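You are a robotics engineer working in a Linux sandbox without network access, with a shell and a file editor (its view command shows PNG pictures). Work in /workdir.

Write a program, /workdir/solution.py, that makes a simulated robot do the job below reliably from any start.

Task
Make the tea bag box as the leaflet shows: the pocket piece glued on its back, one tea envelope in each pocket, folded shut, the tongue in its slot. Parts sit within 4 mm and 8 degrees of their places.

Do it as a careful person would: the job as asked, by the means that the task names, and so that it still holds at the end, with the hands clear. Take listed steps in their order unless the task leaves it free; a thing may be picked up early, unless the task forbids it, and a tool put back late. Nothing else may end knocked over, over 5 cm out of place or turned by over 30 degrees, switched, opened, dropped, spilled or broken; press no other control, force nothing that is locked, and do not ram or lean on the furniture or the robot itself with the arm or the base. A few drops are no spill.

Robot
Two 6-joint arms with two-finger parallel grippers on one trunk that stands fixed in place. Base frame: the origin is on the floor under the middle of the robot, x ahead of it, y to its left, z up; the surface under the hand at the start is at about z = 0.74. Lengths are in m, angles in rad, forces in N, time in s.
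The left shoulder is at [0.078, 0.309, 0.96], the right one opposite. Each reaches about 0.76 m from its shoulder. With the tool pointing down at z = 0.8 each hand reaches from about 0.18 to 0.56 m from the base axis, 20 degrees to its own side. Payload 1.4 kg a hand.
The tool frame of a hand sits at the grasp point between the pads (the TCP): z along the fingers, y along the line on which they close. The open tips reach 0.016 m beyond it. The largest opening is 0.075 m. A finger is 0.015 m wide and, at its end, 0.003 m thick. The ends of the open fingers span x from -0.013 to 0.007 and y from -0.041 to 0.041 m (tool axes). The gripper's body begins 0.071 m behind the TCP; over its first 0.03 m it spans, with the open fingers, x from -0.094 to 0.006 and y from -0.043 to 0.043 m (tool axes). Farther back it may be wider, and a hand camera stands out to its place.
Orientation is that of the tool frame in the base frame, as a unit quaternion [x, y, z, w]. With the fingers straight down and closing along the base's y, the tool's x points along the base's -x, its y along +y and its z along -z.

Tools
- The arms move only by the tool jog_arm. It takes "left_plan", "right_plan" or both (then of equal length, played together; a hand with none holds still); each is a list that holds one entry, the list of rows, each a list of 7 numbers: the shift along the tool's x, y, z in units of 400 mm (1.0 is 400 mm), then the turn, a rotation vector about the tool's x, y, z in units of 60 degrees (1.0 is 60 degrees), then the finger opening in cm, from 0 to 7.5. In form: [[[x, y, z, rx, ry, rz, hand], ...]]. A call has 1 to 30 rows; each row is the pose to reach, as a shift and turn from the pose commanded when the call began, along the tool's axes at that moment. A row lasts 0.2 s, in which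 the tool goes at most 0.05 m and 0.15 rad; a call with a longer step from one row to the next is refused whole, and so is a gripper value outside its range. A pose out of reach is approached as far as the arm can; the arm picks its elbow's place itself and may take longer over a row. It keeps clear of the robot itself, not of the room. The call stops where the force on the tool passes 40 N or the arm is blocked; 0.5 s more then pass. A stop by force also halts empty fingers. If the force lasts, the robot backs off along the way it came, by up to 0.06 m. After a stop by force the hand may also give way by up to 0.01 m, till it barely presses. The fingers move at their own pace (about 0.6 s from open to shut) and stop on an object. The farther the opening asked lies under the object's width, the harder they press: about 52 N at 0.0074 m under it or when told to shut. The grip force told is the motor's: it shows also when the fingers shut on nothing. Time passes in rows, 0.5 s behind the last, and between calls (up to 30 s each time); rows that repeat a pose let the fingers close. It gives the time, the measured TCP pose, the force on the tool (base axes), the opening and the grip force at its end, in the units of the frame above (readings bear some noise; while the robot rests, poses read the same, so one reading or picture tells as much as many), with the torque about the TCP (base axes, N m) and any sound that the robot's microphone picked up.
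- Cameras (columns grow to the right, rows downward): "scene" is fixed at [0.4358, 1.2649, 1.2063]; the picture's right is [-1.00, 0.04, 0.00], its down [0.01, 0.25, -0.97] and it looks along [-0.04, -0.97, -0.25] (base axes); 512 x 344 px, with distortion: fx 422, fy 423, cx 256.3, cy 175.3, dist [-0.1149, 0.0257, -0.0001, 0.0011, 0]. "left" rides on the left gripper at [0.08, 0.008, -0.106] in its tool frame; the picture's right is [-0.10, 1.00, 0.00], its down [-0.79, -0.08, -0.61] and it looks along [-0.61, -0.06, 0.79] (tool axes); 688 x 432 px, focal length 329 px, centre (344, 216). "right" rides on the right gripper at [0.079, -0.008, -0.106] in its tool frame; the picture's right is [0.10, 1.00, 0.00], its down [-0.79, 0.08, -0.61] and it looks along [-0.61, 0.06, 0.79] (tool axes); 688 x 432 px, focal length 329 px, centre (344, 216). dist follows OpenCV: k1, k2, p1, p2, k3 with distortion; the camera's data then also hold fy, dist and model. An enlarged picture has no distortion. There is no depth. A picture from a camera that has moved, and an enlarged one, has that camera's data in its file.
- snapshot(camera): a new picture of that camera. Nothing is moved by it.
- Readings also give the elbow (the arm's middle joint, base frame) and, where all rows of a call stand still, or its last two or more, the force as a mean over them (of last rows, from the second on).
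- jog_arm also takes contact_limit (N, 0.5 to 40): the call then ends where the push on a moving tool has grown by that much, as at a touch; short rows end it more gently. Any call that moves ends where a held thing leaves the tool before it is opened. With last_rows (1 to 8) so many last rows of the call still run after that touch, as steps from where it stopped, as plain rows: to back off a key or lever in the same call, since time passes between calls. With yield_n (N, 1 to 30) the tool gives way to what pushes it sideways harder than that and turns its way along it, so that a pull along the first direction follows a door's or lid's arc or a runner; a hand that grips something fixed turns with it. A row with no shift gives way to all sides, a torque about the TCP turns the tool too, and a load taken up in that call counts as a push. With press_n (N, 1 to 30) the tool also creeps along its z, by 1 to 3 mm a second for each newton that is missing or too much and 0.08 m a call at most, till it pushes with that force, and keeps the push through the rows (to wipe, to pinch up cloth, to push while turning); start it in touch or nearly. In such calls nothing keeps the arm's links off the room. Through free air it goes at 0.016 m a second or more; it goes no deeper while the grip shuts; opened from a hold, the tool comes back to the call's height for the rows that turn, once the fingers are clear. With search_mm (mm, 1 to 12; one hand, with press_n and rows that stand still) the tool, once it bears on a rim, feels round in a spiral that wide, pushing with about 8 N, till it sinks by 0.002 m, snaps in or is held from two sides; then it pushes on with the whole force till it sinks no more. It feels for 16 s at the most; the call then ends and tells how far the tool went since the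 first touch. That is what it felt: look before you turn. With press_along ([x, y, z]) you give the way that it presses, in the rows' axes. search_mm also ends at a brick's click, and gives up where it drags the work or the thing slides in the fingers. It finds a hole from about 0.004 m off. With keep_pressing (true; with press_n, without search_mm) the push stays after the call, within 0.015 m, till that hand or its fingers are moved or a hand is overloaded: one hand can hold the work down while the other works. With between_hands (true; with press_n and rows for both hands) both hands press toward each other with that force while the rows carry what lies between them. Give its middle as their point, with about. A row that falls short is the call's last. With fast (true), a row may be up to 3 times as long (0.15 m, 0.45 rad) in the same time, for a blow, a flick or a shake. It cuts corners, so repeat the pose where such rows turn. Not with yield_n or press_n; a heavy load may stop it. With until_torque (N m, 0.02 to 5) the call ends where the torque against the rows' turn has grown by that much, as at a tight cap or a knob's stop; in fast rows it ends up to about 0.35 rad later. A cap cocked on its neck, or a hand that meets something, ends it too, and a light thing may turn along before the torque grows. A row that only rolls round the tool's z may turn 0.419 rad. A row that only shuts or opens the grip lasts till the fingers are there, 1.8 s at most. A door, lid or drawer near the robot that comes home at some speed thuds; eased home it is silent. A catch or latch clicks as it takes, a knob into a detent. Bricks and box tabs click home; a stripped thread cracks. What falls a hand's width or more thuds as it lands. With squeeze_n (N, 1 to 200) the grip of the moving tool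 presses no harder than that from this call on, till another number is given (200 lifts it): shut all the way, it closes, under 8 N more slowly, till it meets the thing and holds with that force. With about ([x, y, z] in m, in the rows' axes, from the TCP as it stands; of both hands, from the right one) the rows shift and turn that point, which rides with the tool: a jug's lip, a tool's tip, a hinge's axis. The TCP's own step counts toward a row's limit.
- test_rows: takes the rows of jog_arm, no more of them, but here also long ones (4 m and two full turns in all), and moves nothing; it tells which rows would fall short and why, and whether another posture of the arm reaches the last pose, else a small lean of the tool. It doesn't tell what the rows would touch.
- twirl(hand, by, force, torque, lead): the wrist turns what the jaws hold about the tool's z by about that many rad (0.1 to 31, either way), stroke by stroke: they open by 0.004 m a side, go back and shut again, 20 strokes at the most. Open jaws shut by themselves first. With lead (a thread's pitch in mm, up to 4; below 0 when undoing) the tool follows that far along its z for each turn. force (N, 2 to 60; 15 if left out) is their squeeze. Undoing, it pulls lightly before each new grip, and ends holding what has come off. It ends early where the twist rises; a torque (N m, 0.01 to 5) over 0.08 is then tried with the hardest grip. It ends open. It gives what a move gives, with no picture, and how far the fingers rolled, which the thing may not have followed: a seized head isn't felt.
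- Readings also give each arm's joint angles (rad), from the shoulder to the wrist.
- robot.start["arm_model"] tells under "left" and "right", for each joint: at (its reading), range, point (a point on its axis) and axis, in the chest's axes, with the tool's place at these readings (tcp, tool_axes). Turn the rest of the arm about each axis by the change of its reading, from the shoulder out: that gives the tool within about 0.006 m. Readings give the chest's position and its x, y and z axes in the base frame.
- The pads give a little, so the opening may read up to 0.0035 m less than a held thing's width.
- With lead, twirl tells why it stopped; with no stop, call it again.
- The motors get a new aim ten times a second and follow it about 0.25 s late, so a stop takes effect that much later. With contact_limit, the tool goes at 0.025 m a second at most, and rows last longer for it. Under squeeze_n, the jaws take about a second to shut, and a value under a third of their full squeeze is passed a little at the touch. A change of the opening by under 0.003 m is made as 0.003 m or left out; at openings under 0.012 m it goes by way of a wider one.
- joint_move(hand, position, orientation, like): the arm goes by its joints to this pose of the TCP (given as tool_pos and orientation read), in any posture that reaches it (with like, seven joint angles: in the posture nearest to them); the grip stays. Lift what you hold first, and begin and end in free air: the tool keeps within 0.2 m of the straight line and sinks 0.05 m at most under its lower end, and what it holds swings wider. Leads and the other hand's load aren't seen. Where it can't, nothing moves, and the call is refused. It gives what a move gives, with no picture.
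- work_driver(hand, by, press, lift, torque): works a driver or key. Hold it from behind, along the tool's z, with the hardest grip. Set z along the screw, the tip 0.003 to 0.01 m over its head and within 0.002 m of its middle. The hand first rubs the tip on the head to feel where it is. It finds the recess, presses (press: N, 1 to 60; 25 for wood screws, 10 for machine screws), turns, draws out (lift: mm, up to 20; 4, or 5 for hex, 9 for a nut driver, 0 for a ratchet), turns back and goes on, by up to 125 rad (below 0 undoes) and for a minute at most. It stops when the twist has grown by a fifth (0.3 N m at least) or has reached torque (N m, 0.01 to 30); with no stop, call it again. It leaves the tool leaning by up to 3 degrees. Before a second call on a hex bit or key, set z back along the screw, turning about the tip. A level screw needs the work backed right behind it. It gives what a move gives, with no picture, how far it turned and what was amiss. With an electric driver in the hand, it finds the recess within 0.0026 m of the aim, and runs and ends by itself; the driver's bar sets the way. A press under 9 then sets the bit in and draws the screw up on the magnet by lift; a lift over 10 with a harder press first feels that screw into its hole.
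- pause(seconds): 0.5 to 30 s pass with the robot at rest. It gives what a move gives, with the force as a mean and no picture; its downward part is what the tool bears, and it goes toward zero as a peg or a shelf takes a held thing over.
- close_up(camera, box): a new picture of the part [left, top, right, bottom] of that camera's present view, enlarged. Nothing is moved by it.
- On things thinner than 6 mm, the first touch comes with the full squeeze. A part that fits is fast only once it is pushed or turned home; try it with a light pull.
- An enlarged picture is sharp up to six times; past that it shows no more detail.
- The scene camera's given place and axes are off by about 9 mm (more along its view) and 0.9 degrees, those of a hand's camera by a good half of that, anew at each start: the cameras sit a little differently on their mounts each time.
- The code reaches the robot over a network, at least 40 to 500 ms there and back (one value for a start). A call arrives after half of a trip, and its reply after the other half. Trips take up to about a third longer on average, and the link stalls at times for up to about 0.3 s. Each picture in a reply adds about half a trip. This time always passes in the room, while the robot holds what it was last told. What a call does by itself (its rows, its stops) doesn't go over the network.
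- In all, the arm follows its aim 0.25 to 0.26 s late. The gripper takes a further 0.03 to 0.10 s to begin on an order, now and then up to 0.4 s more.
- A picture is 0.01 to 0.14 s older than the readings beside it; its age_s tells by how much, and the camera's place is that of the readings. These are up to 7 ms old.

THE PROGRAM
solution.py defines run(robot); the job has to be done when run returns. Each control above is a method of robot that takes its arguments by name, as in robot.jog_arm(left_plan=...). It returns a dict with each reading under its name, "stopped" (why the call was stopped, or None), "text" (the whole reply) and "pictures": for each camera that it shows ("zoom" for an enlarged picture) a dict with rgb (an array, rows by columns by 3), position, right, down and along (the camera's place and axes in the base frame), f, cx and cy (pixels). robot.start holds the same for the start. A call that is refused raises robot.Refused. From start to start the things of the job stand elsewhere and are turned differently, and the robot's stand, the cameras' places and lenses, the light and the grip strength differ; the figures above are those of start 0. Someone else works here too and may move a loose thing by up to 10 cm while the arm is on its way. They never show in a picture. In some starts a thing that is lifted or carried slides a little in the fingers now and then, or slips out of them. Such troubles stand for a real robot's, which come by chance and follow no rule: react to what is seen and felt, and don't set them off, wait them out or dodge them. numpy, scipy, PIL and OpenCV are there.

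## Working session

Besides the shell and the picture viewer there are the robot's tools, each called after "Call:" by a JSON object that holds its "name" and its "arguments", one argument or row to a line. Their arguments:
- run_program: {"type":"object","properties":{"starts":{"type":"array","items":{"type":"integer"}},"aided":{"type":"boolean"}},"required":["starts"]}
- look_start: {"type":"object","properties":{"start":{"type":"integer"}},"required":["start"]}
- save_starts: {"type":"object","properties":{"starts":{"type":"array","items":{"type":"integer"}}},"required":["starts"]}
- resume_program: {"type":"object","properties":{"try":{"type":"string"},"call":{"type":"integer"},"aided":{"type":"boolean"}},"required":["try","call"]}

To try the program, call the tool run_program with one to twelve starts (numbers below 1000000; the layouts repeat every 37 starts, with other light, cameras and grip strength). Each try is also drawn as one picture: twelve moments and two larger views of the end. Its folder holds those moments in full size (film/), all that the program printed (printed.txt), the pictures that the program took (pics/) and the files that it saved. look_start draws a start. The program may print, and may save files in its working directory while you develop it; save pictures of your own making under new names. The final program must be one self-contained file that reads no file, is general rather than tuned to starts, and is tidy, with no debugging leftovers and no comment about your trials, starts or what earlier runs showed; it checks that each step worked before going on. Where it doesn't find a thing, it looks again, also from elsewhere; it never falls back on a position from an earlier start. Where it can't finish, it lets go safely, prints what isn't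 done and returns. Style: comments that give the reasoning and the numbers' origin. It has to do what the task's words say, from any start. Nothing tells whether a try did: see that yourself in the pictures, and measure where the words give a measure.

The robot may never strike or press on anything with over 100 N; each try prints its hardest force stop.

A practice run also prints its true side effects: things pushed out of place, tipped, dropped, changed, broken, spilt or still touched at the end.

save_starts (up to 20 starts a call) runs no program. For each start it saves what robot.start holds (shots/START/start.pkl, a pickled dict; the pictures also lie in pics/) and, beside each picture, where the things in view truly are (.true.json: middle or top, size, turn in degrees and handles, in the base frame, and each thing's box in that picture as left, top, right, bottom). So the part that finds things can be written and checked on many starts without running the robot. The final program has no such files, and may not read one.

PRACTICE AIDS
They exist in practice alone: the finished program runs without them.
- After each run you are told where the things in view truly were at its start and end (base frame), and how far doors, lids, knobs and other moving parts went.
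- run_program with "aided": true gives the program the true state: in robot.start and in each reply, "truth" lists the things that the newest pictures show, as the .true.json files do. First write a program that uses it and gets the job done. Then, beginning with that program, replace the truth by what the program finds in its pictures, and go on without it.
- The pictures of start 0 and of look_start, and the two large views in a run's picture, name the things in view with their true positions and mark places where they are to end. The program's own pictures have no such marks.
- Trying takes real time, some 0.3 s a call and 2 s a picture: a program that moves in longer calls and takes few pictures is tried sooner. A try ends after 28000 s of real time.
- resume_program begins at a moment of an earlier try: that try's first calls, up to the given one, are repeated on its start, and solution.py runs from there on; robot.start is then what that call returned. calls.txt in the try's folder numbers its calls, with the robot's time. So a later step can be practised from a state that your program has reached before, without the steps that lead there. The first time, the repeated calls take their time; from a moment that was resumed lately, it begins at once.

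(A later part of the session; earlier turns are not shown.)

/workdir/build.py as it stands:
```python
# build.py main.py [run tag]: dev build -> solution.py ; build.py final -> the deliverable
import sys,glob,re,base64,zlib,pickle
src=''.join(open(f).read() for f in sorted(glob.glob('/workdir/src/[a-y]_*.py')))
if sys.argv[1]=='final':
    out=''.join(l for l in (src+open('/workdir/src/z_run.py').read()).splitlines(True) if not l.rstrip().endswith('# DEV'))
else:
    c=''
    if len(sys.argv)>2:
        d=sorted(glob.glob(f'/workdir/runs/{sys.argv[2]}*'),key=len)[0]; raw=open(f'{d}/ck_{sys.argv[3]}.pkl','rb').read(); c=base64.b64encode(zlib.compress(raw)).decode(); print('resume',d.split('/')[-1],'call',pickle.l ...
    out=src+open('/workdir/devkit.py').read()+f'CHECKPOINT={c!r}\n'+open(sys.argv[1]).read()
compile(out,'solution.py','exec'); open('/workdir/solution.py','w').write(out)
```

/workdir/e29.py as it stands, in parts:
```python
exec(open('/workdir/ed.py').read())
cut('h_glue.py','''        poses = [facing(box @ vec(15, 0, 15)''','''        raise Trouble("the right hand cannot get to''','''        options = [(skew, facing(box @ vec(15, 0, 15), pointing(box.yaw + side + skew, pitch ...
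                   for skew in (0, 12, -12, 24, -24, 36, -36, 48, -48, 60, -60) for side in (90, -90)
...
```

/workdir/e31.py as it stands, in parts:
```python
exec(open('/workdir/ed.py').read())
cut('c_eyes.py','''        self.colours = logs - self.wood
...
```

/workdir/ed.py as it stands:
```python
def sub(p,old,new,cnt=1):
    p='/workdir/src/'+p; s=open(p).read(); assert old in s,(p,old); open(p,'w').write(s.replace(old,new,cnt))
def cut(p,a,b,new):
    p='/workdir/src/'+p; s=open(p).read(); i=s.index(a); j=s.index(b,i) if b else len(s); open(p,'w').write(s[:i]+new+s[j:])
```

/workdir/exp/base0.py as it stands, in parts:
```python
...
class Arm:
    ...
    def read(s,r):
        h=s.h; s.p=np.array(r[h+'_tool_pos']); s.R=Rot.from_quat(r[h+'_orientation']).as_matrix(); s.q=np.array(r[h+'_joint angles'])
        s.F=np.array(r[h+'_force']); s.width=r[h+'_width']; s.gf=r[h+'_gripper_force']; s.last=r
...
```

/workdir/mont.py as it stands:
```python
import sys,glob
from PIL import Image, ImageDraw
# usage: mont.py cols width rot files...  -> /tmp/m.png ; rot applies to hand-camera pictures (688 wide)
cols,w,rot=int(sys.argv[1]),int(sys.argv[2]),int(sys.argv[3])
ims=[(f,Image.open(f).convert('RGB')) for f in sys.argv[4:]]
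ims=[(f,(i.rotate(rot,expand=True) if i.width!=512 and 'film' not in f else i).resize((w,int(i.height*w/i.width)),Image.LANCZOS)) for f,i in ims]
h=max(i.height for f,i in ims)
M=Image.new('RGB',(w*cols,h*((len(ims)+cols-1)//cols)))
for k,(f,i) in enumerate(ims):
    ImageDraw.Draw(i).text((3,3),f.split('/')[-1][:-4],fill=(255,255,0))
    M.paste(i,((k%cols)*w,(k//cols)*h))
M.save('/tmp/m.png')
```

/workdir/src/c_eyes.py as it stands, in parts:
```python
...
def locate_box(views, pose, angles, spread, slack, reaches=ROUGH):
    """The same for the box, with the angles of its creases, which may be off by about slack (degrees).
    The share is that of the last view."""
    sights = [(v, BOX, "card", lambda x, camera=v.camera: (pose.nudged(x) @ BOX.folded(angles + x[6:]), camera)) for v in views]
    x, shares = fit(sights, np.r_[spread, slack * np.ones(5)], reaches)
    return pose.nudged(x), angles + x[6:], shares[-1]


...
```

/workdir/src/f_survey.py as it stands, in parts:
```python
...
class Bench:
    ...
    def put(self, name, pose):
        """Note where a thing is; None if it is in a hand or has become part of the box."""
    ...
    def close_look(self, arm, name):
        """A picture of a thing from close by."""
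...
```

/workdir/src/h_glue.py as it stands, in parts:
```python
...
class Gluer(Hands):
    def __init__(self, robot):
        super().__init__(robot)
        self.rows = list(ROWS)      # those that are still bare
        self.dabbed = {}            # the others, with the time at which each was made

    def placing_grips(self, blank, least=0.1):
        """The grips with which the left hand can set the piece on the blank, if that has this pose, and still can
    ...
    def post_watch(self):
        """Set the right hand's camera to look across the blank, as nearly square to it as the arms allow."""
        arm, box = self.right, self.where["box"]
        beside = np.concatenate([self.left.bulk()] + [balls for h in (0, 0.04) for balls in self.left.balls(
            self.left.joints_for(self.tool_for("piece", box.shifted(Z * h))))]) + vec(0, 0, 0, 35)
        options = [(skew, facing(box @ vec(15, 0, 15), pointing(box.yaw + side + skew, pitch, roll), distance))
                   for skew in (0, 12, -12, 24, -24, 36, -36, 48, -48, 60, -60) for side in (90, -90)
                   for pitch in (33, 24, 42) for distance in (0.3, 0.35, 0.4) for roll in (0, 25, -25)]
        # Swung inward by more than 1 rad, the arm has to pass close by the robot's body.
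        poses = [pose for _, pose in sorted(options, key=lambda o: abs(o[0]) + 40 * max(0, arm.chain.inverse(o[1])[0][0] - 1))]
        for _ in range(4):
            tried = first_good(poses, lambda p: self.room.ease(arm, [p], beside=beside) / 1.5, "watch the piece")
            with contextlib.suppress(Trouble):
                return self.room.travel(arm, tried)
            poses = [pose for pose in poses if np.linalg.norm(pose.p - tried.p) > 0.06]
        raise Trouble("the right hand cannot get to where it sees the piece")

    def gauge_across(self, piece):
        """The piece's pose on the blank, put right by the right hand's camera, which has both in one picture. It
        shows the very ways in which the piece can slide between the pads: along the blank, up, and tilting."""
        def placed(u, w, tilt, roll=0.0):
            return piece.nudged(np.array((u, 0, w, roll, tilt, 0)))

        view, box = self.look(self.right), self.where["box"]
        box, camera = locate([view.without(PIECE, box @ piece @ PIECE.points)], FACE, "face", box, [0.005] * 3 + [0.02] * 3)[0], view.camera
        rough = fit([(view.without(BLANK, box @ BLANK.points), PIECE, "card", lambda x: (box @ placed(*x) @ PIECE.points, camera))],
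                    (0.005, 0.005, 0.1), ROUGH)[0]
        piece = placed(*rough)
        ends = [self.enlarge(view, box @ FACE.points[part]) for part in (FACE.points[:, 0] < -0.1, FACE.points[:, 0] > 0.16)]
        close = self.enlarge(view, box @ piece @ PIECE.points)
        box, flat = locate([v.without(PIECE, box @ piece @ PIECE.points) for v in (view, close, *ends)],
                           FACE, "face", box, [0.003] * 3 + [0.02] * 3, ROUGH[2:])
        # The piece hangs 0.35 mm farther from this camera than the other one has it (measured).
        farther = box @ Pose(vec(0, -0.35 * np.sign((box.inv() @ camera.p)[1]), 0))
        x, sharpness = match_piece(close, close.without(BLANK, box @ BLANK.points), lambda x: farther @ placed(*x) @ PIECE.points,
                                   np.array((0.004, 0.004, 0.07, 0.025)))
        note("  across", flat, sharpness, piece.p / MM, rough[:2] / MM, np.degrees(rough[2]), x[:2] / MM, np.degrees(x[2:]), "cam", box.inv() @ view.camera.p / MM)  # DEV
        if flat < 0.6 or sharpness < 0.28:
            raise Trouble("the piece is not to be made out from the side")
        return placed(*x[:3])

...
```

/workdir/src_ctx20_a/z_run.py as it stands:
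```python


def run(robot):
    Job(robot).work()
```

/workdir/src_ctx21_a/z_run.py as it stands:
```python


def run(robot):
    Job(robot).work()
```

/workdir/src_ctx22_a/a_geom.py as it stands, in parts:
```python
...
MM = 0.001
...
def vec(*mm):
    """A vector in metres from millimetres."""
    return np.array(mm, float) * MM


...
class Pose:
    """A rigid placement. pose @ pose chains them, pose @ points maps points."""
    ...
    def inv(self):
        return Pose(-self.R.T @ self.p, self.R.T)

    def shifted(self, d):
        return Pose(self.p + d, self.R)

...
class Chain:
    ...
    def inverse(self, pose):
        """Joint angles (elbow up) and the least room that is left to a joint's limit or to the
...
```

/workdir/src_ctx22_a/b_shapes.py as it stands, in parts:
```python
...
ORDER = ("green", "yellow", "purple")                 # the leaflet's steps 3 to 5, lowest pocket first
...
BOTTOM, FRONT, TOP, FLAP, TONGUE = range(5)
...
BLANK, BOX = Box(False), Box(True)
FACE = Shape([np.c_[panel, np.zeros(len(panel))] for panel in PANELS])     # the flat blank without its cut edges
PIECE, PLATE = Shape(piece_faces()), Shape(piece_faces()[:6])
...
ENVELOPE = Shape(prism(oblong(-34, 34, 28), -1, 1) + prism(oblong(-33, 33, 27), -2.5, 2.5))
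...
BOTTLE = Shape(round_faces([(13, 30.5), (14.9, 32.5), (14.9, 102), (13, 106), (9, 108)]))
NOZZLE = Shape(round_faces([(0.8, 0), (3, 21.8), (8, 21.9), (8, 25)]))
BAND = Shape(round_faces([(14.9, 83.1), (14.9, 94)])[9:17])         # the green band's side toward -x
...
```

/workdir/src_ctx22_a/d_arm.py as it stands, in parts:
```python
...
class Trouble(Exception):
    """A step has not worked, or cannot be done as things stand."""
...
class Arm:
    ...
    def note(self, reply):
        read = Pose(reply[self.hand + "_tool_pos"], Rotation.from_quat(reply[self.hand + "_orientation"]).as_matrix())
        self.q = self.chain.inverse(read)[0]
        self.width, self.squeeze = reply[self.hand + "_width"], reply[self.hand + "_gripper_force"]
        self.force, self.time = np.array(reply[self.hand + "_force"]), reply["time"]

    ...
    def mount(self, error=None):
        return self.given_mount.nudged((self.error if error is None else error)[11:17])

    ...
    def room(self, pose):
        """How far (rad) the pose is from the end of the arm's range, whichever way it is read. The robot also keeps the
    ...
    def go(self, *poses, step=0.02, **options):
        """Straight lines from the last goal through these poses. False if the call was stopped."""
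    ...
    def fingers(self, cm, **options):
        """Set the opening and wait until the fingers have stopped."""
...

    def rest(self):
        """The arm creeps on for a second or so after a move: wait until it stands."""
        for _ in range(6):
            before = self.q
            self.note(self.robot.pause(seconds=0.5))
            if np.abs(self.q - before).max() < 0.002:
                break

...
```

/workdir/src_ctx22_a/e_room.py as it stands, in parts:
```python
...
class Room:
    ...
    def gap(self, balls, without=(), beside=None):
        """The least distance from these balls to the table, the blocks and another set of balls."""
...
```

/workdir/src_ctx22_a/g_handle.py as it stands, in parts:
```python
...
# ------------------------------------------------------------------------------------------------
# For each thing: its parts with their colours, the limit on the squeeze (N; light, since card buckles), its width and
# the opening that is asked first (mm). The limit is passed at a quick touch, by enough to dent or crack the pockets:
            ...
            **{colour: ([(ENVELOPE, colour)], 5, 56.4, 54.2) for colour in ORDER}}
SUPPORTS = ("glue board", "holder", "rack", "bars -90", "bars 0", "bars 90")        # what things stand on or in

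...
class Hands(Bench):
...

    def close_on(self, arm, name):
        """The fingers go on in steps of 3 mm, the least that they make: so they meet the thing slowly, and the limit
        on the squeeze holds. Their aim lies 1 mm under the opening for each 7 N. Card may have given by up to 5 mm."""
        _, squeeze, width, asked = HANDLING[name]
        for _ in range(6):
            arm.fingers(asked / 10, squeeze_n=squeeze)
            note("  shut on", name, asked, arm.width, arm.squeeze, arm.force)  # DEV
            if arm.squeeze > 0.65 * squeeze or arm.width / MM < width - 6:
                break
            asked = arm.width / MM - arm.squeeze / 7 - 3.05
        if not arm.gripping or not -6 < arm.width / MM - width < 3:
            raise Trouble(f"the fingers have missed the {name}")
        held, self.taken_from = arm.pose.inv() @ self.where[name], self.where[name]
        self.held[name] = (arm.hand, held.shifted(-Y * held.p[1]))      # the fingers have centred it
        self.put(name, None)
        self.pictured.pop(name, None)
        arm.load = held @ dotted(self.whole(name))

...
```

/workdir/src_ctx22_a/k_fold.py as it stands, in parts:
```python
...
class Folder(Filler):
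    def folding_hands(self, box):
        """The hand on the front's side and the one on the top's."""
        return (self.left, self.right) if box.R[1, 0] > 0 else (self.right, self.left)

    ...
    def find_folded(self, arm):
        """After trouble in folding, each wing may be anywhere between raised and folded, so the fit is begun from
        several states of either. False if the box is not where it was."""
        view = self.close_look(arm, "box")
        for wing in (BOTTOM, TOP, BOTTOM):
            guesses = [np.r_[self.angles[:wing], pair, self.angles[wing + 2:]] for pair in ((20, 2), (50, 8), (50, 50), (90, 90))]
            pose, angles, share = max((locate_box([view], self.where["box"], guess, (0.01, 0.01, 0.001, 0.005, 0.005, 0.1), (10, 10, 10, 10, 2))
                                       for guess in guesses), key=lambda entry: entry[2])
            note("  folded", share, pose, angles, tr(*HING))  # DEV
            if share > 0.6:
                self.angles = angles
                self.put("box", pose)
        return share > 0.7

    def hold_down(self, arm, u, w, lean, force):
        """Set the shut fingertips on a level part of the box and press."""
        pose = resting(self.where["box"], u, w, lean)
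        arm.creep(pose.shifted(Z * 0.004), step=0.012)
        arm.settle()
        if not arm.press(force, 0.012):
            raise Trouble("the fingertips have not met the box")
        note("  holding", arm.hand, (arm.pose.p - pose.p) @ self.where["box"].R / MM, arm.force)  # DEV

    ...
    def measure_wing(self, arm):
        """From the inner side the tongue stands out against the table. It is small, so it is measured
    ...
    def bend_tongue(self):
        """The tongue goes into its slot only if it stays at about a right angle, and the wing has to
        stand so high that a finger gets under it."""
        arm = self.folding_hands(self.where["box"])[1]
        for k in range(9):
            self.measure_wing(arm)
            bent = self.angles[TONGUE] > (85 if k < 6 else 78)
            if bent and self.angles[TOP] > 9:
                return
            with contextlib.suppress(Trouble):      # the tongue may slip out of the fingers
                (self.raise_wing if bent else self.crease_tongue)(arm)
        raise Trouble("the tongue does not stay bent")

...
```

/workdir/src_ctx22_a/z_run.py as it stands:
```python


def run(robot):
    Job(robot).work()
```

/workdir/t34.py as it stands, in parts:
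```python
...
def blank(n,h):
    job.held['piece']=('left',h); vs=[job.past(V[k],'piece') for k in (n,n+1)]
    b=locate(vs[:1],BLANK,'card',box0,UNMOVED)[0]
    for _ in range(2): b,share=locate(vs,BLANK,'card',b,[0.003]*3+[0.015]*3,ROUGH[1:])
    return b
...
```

```bash
cd /workdir; for s in 30 60 64 65 57; do echo "$s: $(ls runs/133_start$s/pics | grep png | sort -n | tail -24 | tr '\n' ' ')"; done; sed -n '/    def press/,/^    def /p' src/d_arm.py; sed -n '/    def creep/,/^    def /p' src/d_arm.py; sed -n '/    def settle/,/^    def /p' src/d_arm.py; grep -h -E "holding|slot" runs/132_start{116,120,24,26,58,59,62,66}/out.txt | cut -c1-130 | awk '/holding/{print; n=0} /slot/{n++; if(n<3) print}' | head -60
```

```text
30: 880_left.png 886_left.png 891_left.png 909_left.png 964_left.png 968_left.png 969_zoom.png 981_left.png 1030_left.png 1031_zoom.png 1056_left.png 1057_zoom.png 1062_left.png 1071_left.png 1121_left.png 1122_zoom.png 1127_left.png 1128_zoom.png 1133_left.png 1134_zoom.png 1139_left.png 1140_zoom.png 1148_left.png 1151_left.png 
60: 927_right.png 934_right.png 953_right.png 982_right.png 985_right.png 986_zoom.png 996_right.png 1042_right.png 1043_zoom.png 1053_right.png 1098_right.png 1099_zoom.png 1126_right.png 1127_zoom.png 1132_right.png 1148_right.png 1199_right.png 1200_zoom.png 1204_right.png 1205_zoom.png 1208_right.png 1209_zoom.png 1219_right.png 1222_right.png 
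64: 1093_right.png 1106_right.png 1116_right.png 1121_right.png 1126_right.png 1139_right.png 1190_right.png 1193_right.png 1194_zoom.png 1204_right.png 1256_right.png 1257_zoom.png 1283_right.png 1284_zoom.png 1289_right.png 1306_right.png 1353_right.png 1354_zoom.png 1360_right.png 1361_zoom.png 1365_right.png 1366_zoom.png 1376_right.png 1381_right.png 
65: 924_left.png 966_left.png 967_zoom.png 974_left.png 1016_left.png 1017_zoom.png 1044_left.png 1045_zoom.png 1050_left.png 1065_left.png 1116_left.png 1117_zoom.png 1120_left.png 1121_zoom.png 1125_left.png 1126_zoom.png 1130_left.png 1131_zoom.png 1134_left.png 1135_zoom.png 1139_left.png 1140_zoom.png 1151_left.png 1154_left.png 
57: 775_right.png 790_right.png 800_right.png 805_left.png 809_left.png 831_left.png 881_left.png 884_left.png 885_zoom.png 892_left.png 946_left.png 947_zoom.png 968_left.png 969_zoom.png 976_left.png 993_left.png 1045_left.png 1046_zoom.png 1049_left.png 1050_zoom.png 1055_left.png 1056_zoom.png 1066_left.png 1069_left.png 
    def press(self, force, reach):
        """Step down until the tool pushes with this force; False if nothing is met within reach.
        The push lasts until the next move."""
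        start = self.pose.p[2]
        while self.force[2] < force + FRICTION and start - self.pose.p[2] < reach and start - self.goal.p[2] < reach + 0.02:
            self.go(self.goal.shifted(Z * -0.0015))
        self.goal = Pose((*self.goal.p[:2], self.pose.p[2]), self.goal.R)
        return self.force[2] >= force + FRICTION

    def fingers(self, cm, **options):
    def creep(self, *poses, step=0.006):
        """Along straight lines in short calls, each of which makes up for the lag of the one before."""
        for pose in poses:
            start, d = self.goal, pose.minus(self.goal)
            count = int(max(np.linalg.norm(d[:3]) / step, np.linalg.norm(d[3:]) / (10 * step))) + 1
            for i in range(count):
                self.trim = np.clip(self.trim + 0.5 * (self.joints_for(self.goal) - self.q), -0.03, 0.03)
                if not self.go(start.nudged(d * (i + 1) / count), step=step / 2):
                    raise Trouble(f"the {self.hand} hand was stopped")

    def press(self, force, reach):
    def settle(self, within=0.0005, tries=5):
        """The joints' friction leaves the tool off its goal: add what is missing to the command."""
        goal = self.goal
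        for _ in range(tries):
            miss = goal.minus(self.pose)
            if np.linalg.norm(miss[:3]) < within and np.linalg.norm(miss[3:]) < within * 20:
                break
            self.trim = np.clip(self.trim + 0.8 * (self.joints_for(goal) - self.q), -0.025, 0.025)
            if not self.go(goal):
                break

    def alight(self, pose):
#770 t972   holding right [ 0.85 0.71 -0.92] [-0.1 -1.4 6.2]
#822 t1023   holding left [-2.46 1.28 -4.71] [-1.1 2.4 7.8]
#920 t1123   slot [0.94 1. ] [0.65 0.86 1.12] -0.349
#981 t1183   slot [0.08 0.99] [0.01 0.33 0.11] -0.1719
#916 t1299   holding left [ 2.11 -0.8 0.1 ] [-1.5 2.5 6.6]
#966 t1355   holding right [-2.9 -2.29 -4.8 ] [-1.2 -2.7 6.9]
#1060 t1464   slot [0.94 1. ] [ 0.13 -0.97 -0.26] 0.3292
#1127 t1539   slot [0. 0.99] [-0.21 0.77 0.03] -0.0827
#887 t1213   holding left [ 1.1 -0.32 0.13] [1.7 3.6 6.7]
#941 t1276   holding right [-2.71 -0.82 -1.88] [ 1.6 -4.3 7.1]
#1031 t1382   slot [0.96 0.98] [ 0.79 -0.95 -0.44] 0.4559
#1097 t1457   slot [0.08 1. ] [-1. -0.41 -0.04] -0.0927
#777 t908   holding right [ 1.03 1.23 -0.28] [ 0.2 -0.8 6.1]
#832 t958   holding left [-4.9 0.13 -4.08] [0.7 1.6 7.5]
#990 t1105   slot [0.94 0.98] [-0.05 1.22 -0.3 ] -0.4564
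#1059 t1167   slot [0. 1.] [-0.02 -1.34 0.1 ] -0.1991
#811 t978   holding left [ 0.79 0.22 -0.79] [0.2 2. 6.3]
#863 t1027   holding right [-1.58 -1.23 -5.17] [-1.3 -4.6 6.6]
#954 t1118   slot [0.94 0.99] [-0.5 -1.24 0.07] 0.5235
#1007 t1168   slot [0.12 0.99] [-0.23 -0.05 0.03] 0.1028
#776 t1052   holding left [ 1.37 -0.38 -1.3 ] [-0.3 1.8 5.6]
#825 t1106   holding right [-3.08 -0.76 -3.33] [ 0. -2. 6.6]
#1036 t1338   slot [0.94 1. ] [ 0.8 -1.51 0.3 ] 0.6556
#1099 t1407   slot [0. 1.] [-0.77 1.01 0.04] -0.088
#732 t850   holding right [ 0.45 0.69 -2.27] [ 0.6 -2.4 6.1]
#779 t893   holding left [-1.78 1.76 -0.35] [-1.7 3.8 7.3]
#881 t988   slot [1. 1.] [-0.64 0.48 0.22] -0.7632
#944 t1045   slot [0. 0.99] [-0.41 -0.61 0.08] -0.0335
```

```bash
cd /workdir/runs; python3 /workdir/mont.py 4 480 0 133_start31/pics/{993_right,999_right,1048_right,1195_right}.png 133_start60/pics/{982_right,1132_right,1148_right,1199_right}.png 133_start64/pics/{1190_right,1289_right,1306_right,1353_right}.png
```

```text
(no output)
```

View /tmp/m.png

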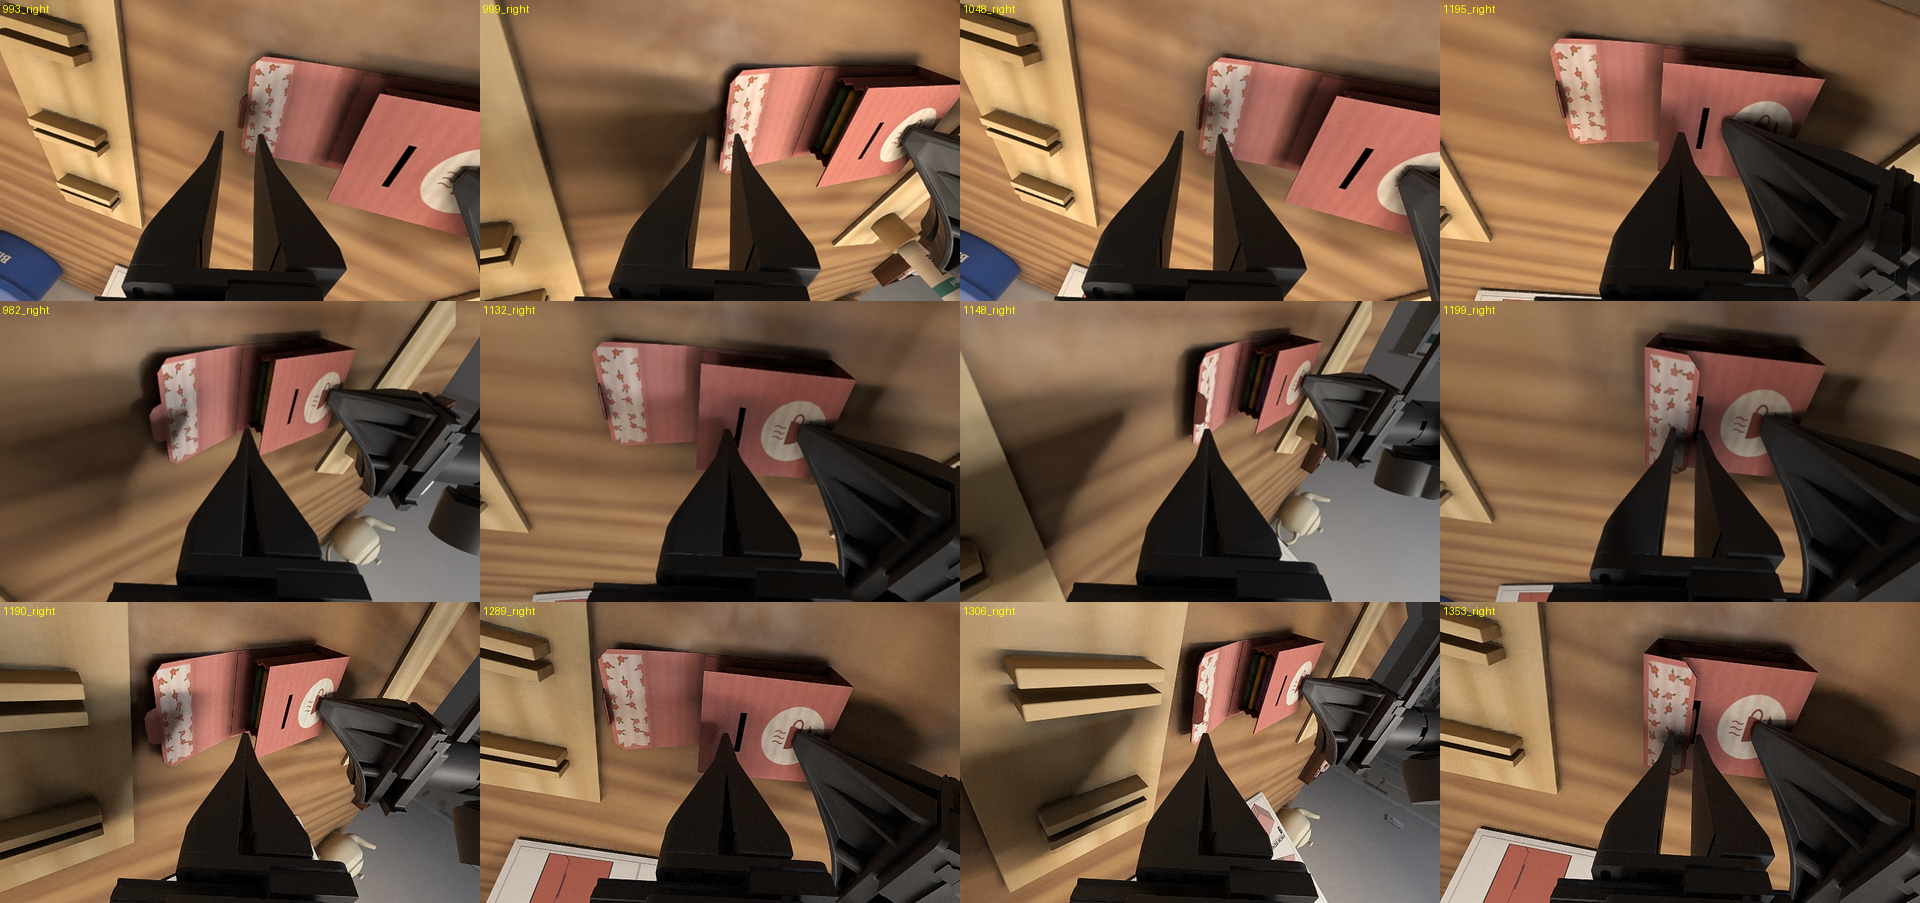

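```bash
cd /workdir; sed -n '/^class Room/,/    def travel/p' src/e_room.py | head -75; grep -n "plate\|\.blocks\[" src/f_survey.py | head; grep -n "squeeze_n\|HANDLING\[" src/*.py; grep -n -A6 "^def facing" src/*.py; grep -n -A14 "^def first_good" src/*.py; grep -n -A14 "def close_look" src/*.py
```

```text
class Room:
    def __init__(self, arms):
        self.arms = arms
        # The plate that the arms stand on, as the cameras show it.
        self.blocks = {"plate": block(Pose(), [(-0.3, -0.45, 0.7), (0.16, 0.45, 0.87)])}

    def gap(self, balls, without=(), beside=None):
        """The least distance from these balls to the table, the blocks and another set of balls."""
        gaps = [] if "table" in without else [balls[:, 2] - TABLE - balls[:, 3]]
        for name, (pose, half) in self.blocks.items():
            if name not in without:
                out = np.abs(pose.inv() @ balls[:, :3]) - half
                gaps.append(np.linalg.norm(np.maximum(out, 0), axis=1) + np.minimum(out.max(1), 0) - balls[:, 3])
        return min(np.min(gaps), np.inf if beside is None else apart(balls, beside).min())

    def other(self, arm):
        return self.arms["left" if arm.hand == "right" else "right"]

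    def beside(self, arm):
        """The other arm with 35 mm added all round, for poses in which the hands need not be close."""
        return self.other(arm).bulk() + vec(0, 0, 0, 35)

    def ease(self, arm, poses, near=(), opening=None, beside=None):
        """How comfortably the arm takes all these poses: 1 stands for 0.1 rad left in every joint
        and 15 mm round the hand, and below 0 a pose is out of reach or touches something. The
        fingers and their load may come close to the things named in near. If the box is among them, it is
        left out altogether, so that places to which it is yet to be taken can be rated."""
        least = np.inf
        for pose in poses:
            least = min(least, arm.room(pose) / 0.1)
            if least <= 0:
                return least
        for pose in poses:
            body, fingers = arm.balls(arm.joints_for(pose), opening)
            least = min(least, self.gap(body, {"box"} & set(near), beside) / 0.015, self.gap(fingers, near, beside) / 0.015)
            if least <= 0:
                break
        return least

    def way(self, arm, pose):
        """Joint readings by which the arm gets to a pose. At either end it rises as far as it must to keep clear of
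        the room, and swings outward to keep clear of the other arm: the robot may refuse to bring them within 60 mm."""
        beside, ends = self.other(arm).bulk(), (arm.joints_for(arm.goal), arm.joints_for(pose))
        opening, outward = max(arm.width, arm.opening / 100), np.eye(6)[0] * np.sign(arm.chain.base[1]) * arm.chain.signs[0]

        def gaps(q):
            """20 mm is ample for both."""
            balls = np.concatenate(arm.balls(q, opening))
            return np.array([self.gap(balls), 0.02 + (apart(balls, beside).min() - 0.07) / 2])

        def raised(q, height):
            """Straight up, and as far back toward the arm's base as its reach asks for."""
            at = arm.tool(q)
            for back in (0, 0.03, 0.06, 0.1, 0.15, 0.2):
                above = at.shifted(Z * height + unit((arm.chain.base - at.p) * (1, 1, 0)) * back)
                if arm.room(above) > 0.02:
                    return arm.joints_for(above)
            return np.clip(q - np.array([0, 3, 0, 0, 0, 0]) * height, *arm.chain.limits.T)

        def exits(q):
            """(cost, stations) for the ways of leaving an end."""
            for height in (0, 0.03, 0.07, 0.12, 0.18):
                stations = [q, raised(q, height)] if height else [q]
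                yield height, stations
                yield height + 0.1, stations + [stations[-1] + 0.35 * outward]

        if gaps(ends[1])[1] < min(0.008, gaps(ends[0])[1]):
            raise Trouble(f"the other arm is in the {arm.hand} hand's way")
        wanted, best = np.minimum(0.02, np.minimum(*map(gaps, ends)) - (0.002, 0.001)), (-np.inf, None)
        for _, way in sorted(((a + b, out + home[::-1]) for a, out in exits(ends[0]) for b, home in exits(ends[1])), key=lambda entry: entry[0]):
            spare = np.inf
            for q in (a + (b - a) * s for a, b in zip(way, way[1:]) for s in np.linspace(0, 1, int(np.abs(b - a).max() / 0.06) + 3)):
                # Away from the ends a full 20 mm is asked for, since things may not be quite where they seem.
                away = min(np.linalg.norm(arm.chain.forward(q).p - arm.chain.forward(end).p) for end in ends)
                spare = min(spare, *(gaps(q) - np.minimum(0.02, wanted + (max(0, away - 0.02) / 4, 0))))
62:            self.room.blocks[name] = block(pose, self.model(name, pose)[1])
94:            return np.linalg.norm((p - self.room.blocks["holder"][0].p)[:2]) < 0.13
96:            return 0.15 < p[0] < self.room.blocks["far side"][0].p[0] - self.room.blocks["far side"][1][0] - 0.04 and abs(p[1]) < 0.6
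234:        del self.room.blocks["right side"], self.room.blocks["middle"]
265:                # From behind x = 0.18 the plate under the arms would be in the way.
src/g_handle.py:98:        _, squeeze, width, asked = HANDLING[name]
src/g_handle.py:100:            arm.fingers(asked / 10, squeeze_n=squeeze)
src/g_handle.py:114:        return [(shape, BOX.folded(self.angles) if shape is BOX else shape.points, colour) for shape, colour in HANDLING[name][0]]
src/k_fold.py:185:        arm.fingers(0.3, squeeze_n=200)
src/k_fold.py:213:        arm.fingers(0, squeeze_n=8)
src/f_survey.py:23:def facing(point, R, distance):
src/f_survey.py-24-    """The pose with these axes at which the hand's camera has the point at some distance, in the
src/f_survey.py-25-    upper middle of its picture (22 degrees off the fingers' line), where the fingers hide nothing."""
src/f_survey.py-26-    return Pose(point - R @ (vec(80, 0, -106) + distance * np.array([-0.375, 0, 0.927])), R)
src/f_survey.py-27-
src/f_survey.py-28-
src/f_survey.py-29-class Bench:
src/e_room.py:12:def first_good(options, ease, what):
src/e_room.py-13-    """The first option with an ease of 1, or else the best."""
src/e_room.py-14-    best = (0.15, None)
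src/e_room.py-15-    for option in options:
src/e_room.py-16-        best = max(best, (ease(option), option), key=lambda entry: entry[0])
src/e_room.py-17-        if best[0] >= 1:
src/e_room.py-18-            break
src/e_room.py-19-    note("  ease", what, best[0])  # DEV
src/e_room.py-20-    if best[1] is None:
src/e_room.py-21-        raise Trouble(f"no room to {what}")
src/e_room.py-22-    return best[1]
src/e_room.py-23-
src/e_room.py-24-
src/e_room.py-25-def apart(balls, others):
src/e_room.py-26-    """The distances between two sets of balls (x, y, z, radius)."""
src/f_survey.py:199:    def close_look(self, arm, name):
src/f_survey.py-200-        """A picture of a thing from close by."""
src/f_survey.py-201-        points = self.where[name] @ self.model(name, self.where[name])[1]
src/f_survey.py-202-        middle, beside = (points.min(0) + points.max(0)) / 2, self.room.beside(arm)
src/f_survey.py-203-        ahead = heading(middle - arm.chain.base)
src/f_survey.py-204-        poses = [facing(middle, pointing(ahead + yaw, pitch), distance)
src/f_survey.py-205-                 for distance in (0.24, 0.28) for yaw in (0, -30, 30, -60, 60) for pitch in (10, 25, 40)]
src/f_survey.py-206-        self.room.travel(arm, first_good(poses, lambda p: self.room.ease(arm, [p], beside=beside) / 1.5, f"look at the {name}"))
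src/f_survey.py-207-        return self.look(arm)
src/f_survey.py-208-
src/f_survey.py-209-    def find_bottle(self):
src/f_survey.py-210-        """The bottle is pale and hard to pick out from afar, so it is first looked at where it should be."""
src/f_survey.py-211-        self.put("bottle", self.where["bottle"] or self.where["hole"])
src/f_survey.py-212-        try:
src/f_survey.py-213-            self.sight(self.close_look(self.left, "bottle"), "bottle")
```

```bash
cd /workdir; cp -r src src_ctx23_a; grep -h -B1 -A2 "left the tool" runs/12[5-9]_*/out.txt runs/13[0-2]_*/out.txt | cut -c1-140 | head -30; grep -A4 "67.6" runs/132_start58/out.txt | cut -c1-140 | head -12
cat > e32.py <<'EOF'
exec(open('/workdir/ed.py').read())
cut('g_handle.py', '# For each thing: its parts', 'SUPPORTS =', '''# For each thing: its parts with their colours, its width (mm) and the limit on the squeeze (N; light, since paper buckles).
HANDLING = {"piece": ([(PIECE, "card")], 68.9, None), "box": ([(BOX, "card")], 68.9, None),
            "bottle": ([(BOTTLE, "pale"), (NOZZLE, "green"), (BAND, "green")], 30, 28),
            **{colour: ([(ENVELOPE, colour)], 56.4, 5) for colour in ORDER}}
''')
cut('g_handle.py', '    def close_on(self, arm, name):', '        if not arm.gripping or not -6', '''    def close_on(self, arm, name):
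        _, width, squeeze = HANDLING[name]
        if squeeze:
            arm.clasp(width, squeeze)
        else:
            arm.pinch(width)
''')
sub('d_arm.py', '    def rest(self):', '''    def clasp(self, width, squeeze):
        """Grip a thing of this width (mm) with a limit on the squeeze. The aim lies 1 mm under the opening for each 7 N;
        it goes on in steps of 3 mm, the least that the fingers make, so that they meet the thing slowly."""
        asked = width - squeeze / 6.2 - 1.4
        for _ in range(6):
            self.fingers(asked / 10, squeeze_n=squeeze)
            note("  shut on", asked, self.width, self.squeeze, self.force)  # DEV
            if self.squeeze > 0.65 * squeeze or self.width / MM < width - 6:
                break
            asked = self.width / MM - self.squeeze / 7 - 3.05

    def pinch(self, width):
        """The same for the pleats, which bear little more than 10 N. A limit is passed by more than that at the touch, so
        the fingers are set by the opening alone. They stop on a grid of 1.1 mm, worth 7.5 N, and make no move under
        3 mm: so they open and come again, a third of a mm closer each time. Card may have given by some mm."""
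        for asked in np.arange(width - 0.4, width - 6, -0.35):
            for mm in (75, asked + 3.2, asked):
                self.fingers(mm / 10, squeeze_n=200)
            note("  pinch", asked, self.width / MM, self.squeeze, self.force)  # DEV
            if self.squeeze > 3.5:
                break

    def rest(self):''')

# the watching camera
sub('h_glue.py', '''        self.dabbed = {}            # the others, with the time at which each was made
''', '''        self.dabbed = {}            # the others, with the time at which each was made
        self.blind = []             # the places from which the right hand could not make out the piece
''')
sub('h_glue.py', '''        # Swung inward by more than 1 rad, the arm has to pass close by the robot's body.
        poses = [pose for _, pose in sorted(options, key=lambda o: abs(o[0]) + 40 * max(0, arm.chain.inverse(o[1])[0][0] - 1))]
''', '''
        def drawback(option):
            """Swung inward by more than 1 rad, the arm has to pass close by the robot's body; and the plate under
            the arms may hide the blank."""
            skew, pose = option
            rays = np.linspace(pose @ arm.mount().p, box @ FACE.points, 20).reshape(-1, 3)
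            hidden = self.room.gap(np.c_[rays, np.zeros(len(rays))], {"table", *self.room.blocks} - {"plate"}) < 0.005
            return (abs(skew) + 40 * max(0, arm.chain.inverse(pose)[0][0] - 1)
                    + 100 * (hidden or any(np.linalg.norm(pose.p - place) < 0.06 for place in self.blind)))

        poses = [pose for _, pose in sorted(options, key=drawback)]
''')
sub('h_glue.py', '''            raise Trouble("the piece is not to be made out from the side")''', '''            self.blind.append(self.right.goal.p)
            raise Trouble("the piece is not to be made out from the side")''')

# the box slides under the holding hand
sub('k_fold.py', '''        arm = self.folding_hands(self.where["box"])[1]
        for k in range(9):
            self.measure_wing(arm)
''', '''        (holder, arm), held_at, force = self.folding_hands(self.where["box"]), None, 4
        for k in range(9):
            self.measure_wing(arm)
            held_at = held_at or self.where["box"]
            note("  slid", (held_at.inv() @ self.where["box"].p) / MM)  # DEV
            if abs((held_at.inv() @ self.where["box"].p)[0]) > 0.004:
                # The box slides: what the holding hand felt was partly the friction of its own joints.
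                held_at, force = self.where["box"], min(force + 2.5, 11.5)
                holder.go(holder.goal.shifted(Z * 0.005), step=0.005)
                self.hold_down(holder, 28, 38, 48, force)
''')
cut('k_fold.py', '''        """After trouble in folding, each wing''', '    def hold_down(', '''        """After trouble in folding, each wing may be anywhere between raised and folded, and the box may have been pushed
        lengthwise: so the fit is begun from several states. False if the box is not about where it was."""
        view, before, angles = self.close_look(arm, "box"), self.where["box"], self.angles
        for u in (0, 25, -25, 50):
            pose, found = before @ Pose(vec(u, 0, 0)), angles
            for wing in (BOTTOM, TOP, BOTTOM):
                guesses = [np.r_[found[:wing], pair, found[wing + 2:]] for pair in ((20, 2), (50, 8), (50, 50), (90, 90))]
                *best, share = max((locate_box([view], pose, guess, (0.01, 0.01, 0.001, 0.005, 0.005, 0.1), (10, 10, 10, 10, 2))
                                    for guess in guesses), key=lambda entry: entry[2])
                note("  folded", u, share, *best, tr(*HING))  # DEV
                if share > 0.6:
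                    pose, found = best
                    self.angles = found
                    self.put("box", pose)
            if share > 0.7:
                return True
        return False

''')
EOF
python3 e32.py; python3 -c "print(30-28/6.2-1.4, 56.4-5/6.2-1.4)"; grep -n "__bool__\|__len__" src/a_geom.py; cat m1.py; sed -n 1,30p ed.py
```

```text
#765 t259 7 68.3/2.5 67.2/7.1
#768 t263    !! ['stopped in row 2 (left hand): the held thing left the tool; the commanded pose is now the measured one']
#769 t264 7 68.3/1.6 66.4/3.0
#773 t268 7 68.0/0.0 65.5/8.9
--
#957 t461 11 67.8/0.1 66.1/6.6
#960 t464    !! ['stopped in row 2 (left hand): the held thing left the tool; the commanded pose is now the measured one']
#961 t466 11 68.0/0.0 66.1/6.1
#965 t470 11 68.0/0.1 66.1/5.6
#968 t473    !! ['stopped in row 2 (left hand): the held thing left the tool; the commanded pose is now the measured one']
#969 t474 11 68.0/0.0 66.1/6.2
#972 t477    !! ['stopped in row 2 (left hand): the held thing left the tool; the commanded pose is now the measured one']
#973 t478 11 68.0/0.1 66.1/6.2
#977 t482 11 68.0/0.0 66.1/5.8
--
#475 t636   shut on box 72 0.0709 0.0 [-0.7 0.4 1.3]
#476 t638    !! ['stopped in row 2 (left hand): the held thing left the tool; the commanded pose is now the measured one']
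#477 t639   shut on box 67.85 0.0677 9.6 [-2.3 1.1 0. ]
#481 t643   bond 0.1525 0.9691
--
#302 t378   shut on piece 72 0.0707 0.2 [ 0.9 -0.2 1. ]
#303 t380    !! ['stopped in row 2 (left hand): the held thing left the tool; the commanded pose is now the measured one']
#304 t380   shut on piece 67.6214 0.0673 16.0 [-0.7 -0.9 0.1]
#305 t382   ease raise the piece 5.1892
#35 t55   view right 89 1.0 0.9899 ([359.9  61.3 739.4] mm, [  -1.1    2.5 -167.6] deg) 7
#38 t62   view right 89 1.0 0.9903 ([360.9  79.6 751.8] mm, [  -1.8    3.  -167.8] deg) 8
#41 t67   view right 89 1.0 0.9906 ([351.3  79.3 734. ] mm, [  -3.5    3.4 -166.5] deg) 9
#45 t71   view right 89 1.0 0.9929 ([350.6  74.1 728.3] mm, [  -4.1    4.3 -167.2] deg) 10
#48 t75   view right 89 1.0 1.0 ([353.7  80.5 750.4] mm, [  -2.2    3.3 -166.2] deg) 11
#51 t79   view right 89 1.0 0.9919 ([355.   77.3 735.2] mm, [  -2.4    3.6 -167.6] deg) 12
#59 t91   view left 39 1.0 0.9921 ([363.   92.4 733.9] mm, [  -3.4    8.3 -158.7] deg) 1
#62 t100   view left 64 1.0 1.0 ([339.2  73.2 729.2] mm, [ -16.1    7.4 -161.5] deg) 2
#65 t108   view left 64 1.0 1.0 ([387.1  85.7 759.2] mm, [   6.8    0.9 -161.6] deg) 3
#68 t111   view left 64 1.0 0.9963 ([366.2  96.4 728.5] mm, [  -4.1    4.4 -157.9] deg) 4
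--
#304 t380   shut on piece 67.6214 0.0673 16.0 [-0.7 -0.9 0.1]
24.083870967741937 54.193548387096776
def main(job):
    job.work()
def sub(p,old,new,cnt=1):
    p='/workdir/src/'+p; s=open(p).read(); assert old in s,(p,old); open(p,'w').write(s.replace(old,new,cnt))
def cut(p,a,b,new):
    p='/workdir/src/'+p; s=open(p).read(); i=s.index(a); j=s.index(b,i) if b else len(s); open(p,'w').write(s[:i]+new+s[j:])
```

```bash
cd /workdir; python3 build.py m1.py; python3 -c "import ast;ast.parse(open('solution.py').read())"; python3 -m pyflakes solution.py 2>/dev/null | head
```

```text
(no output)
```

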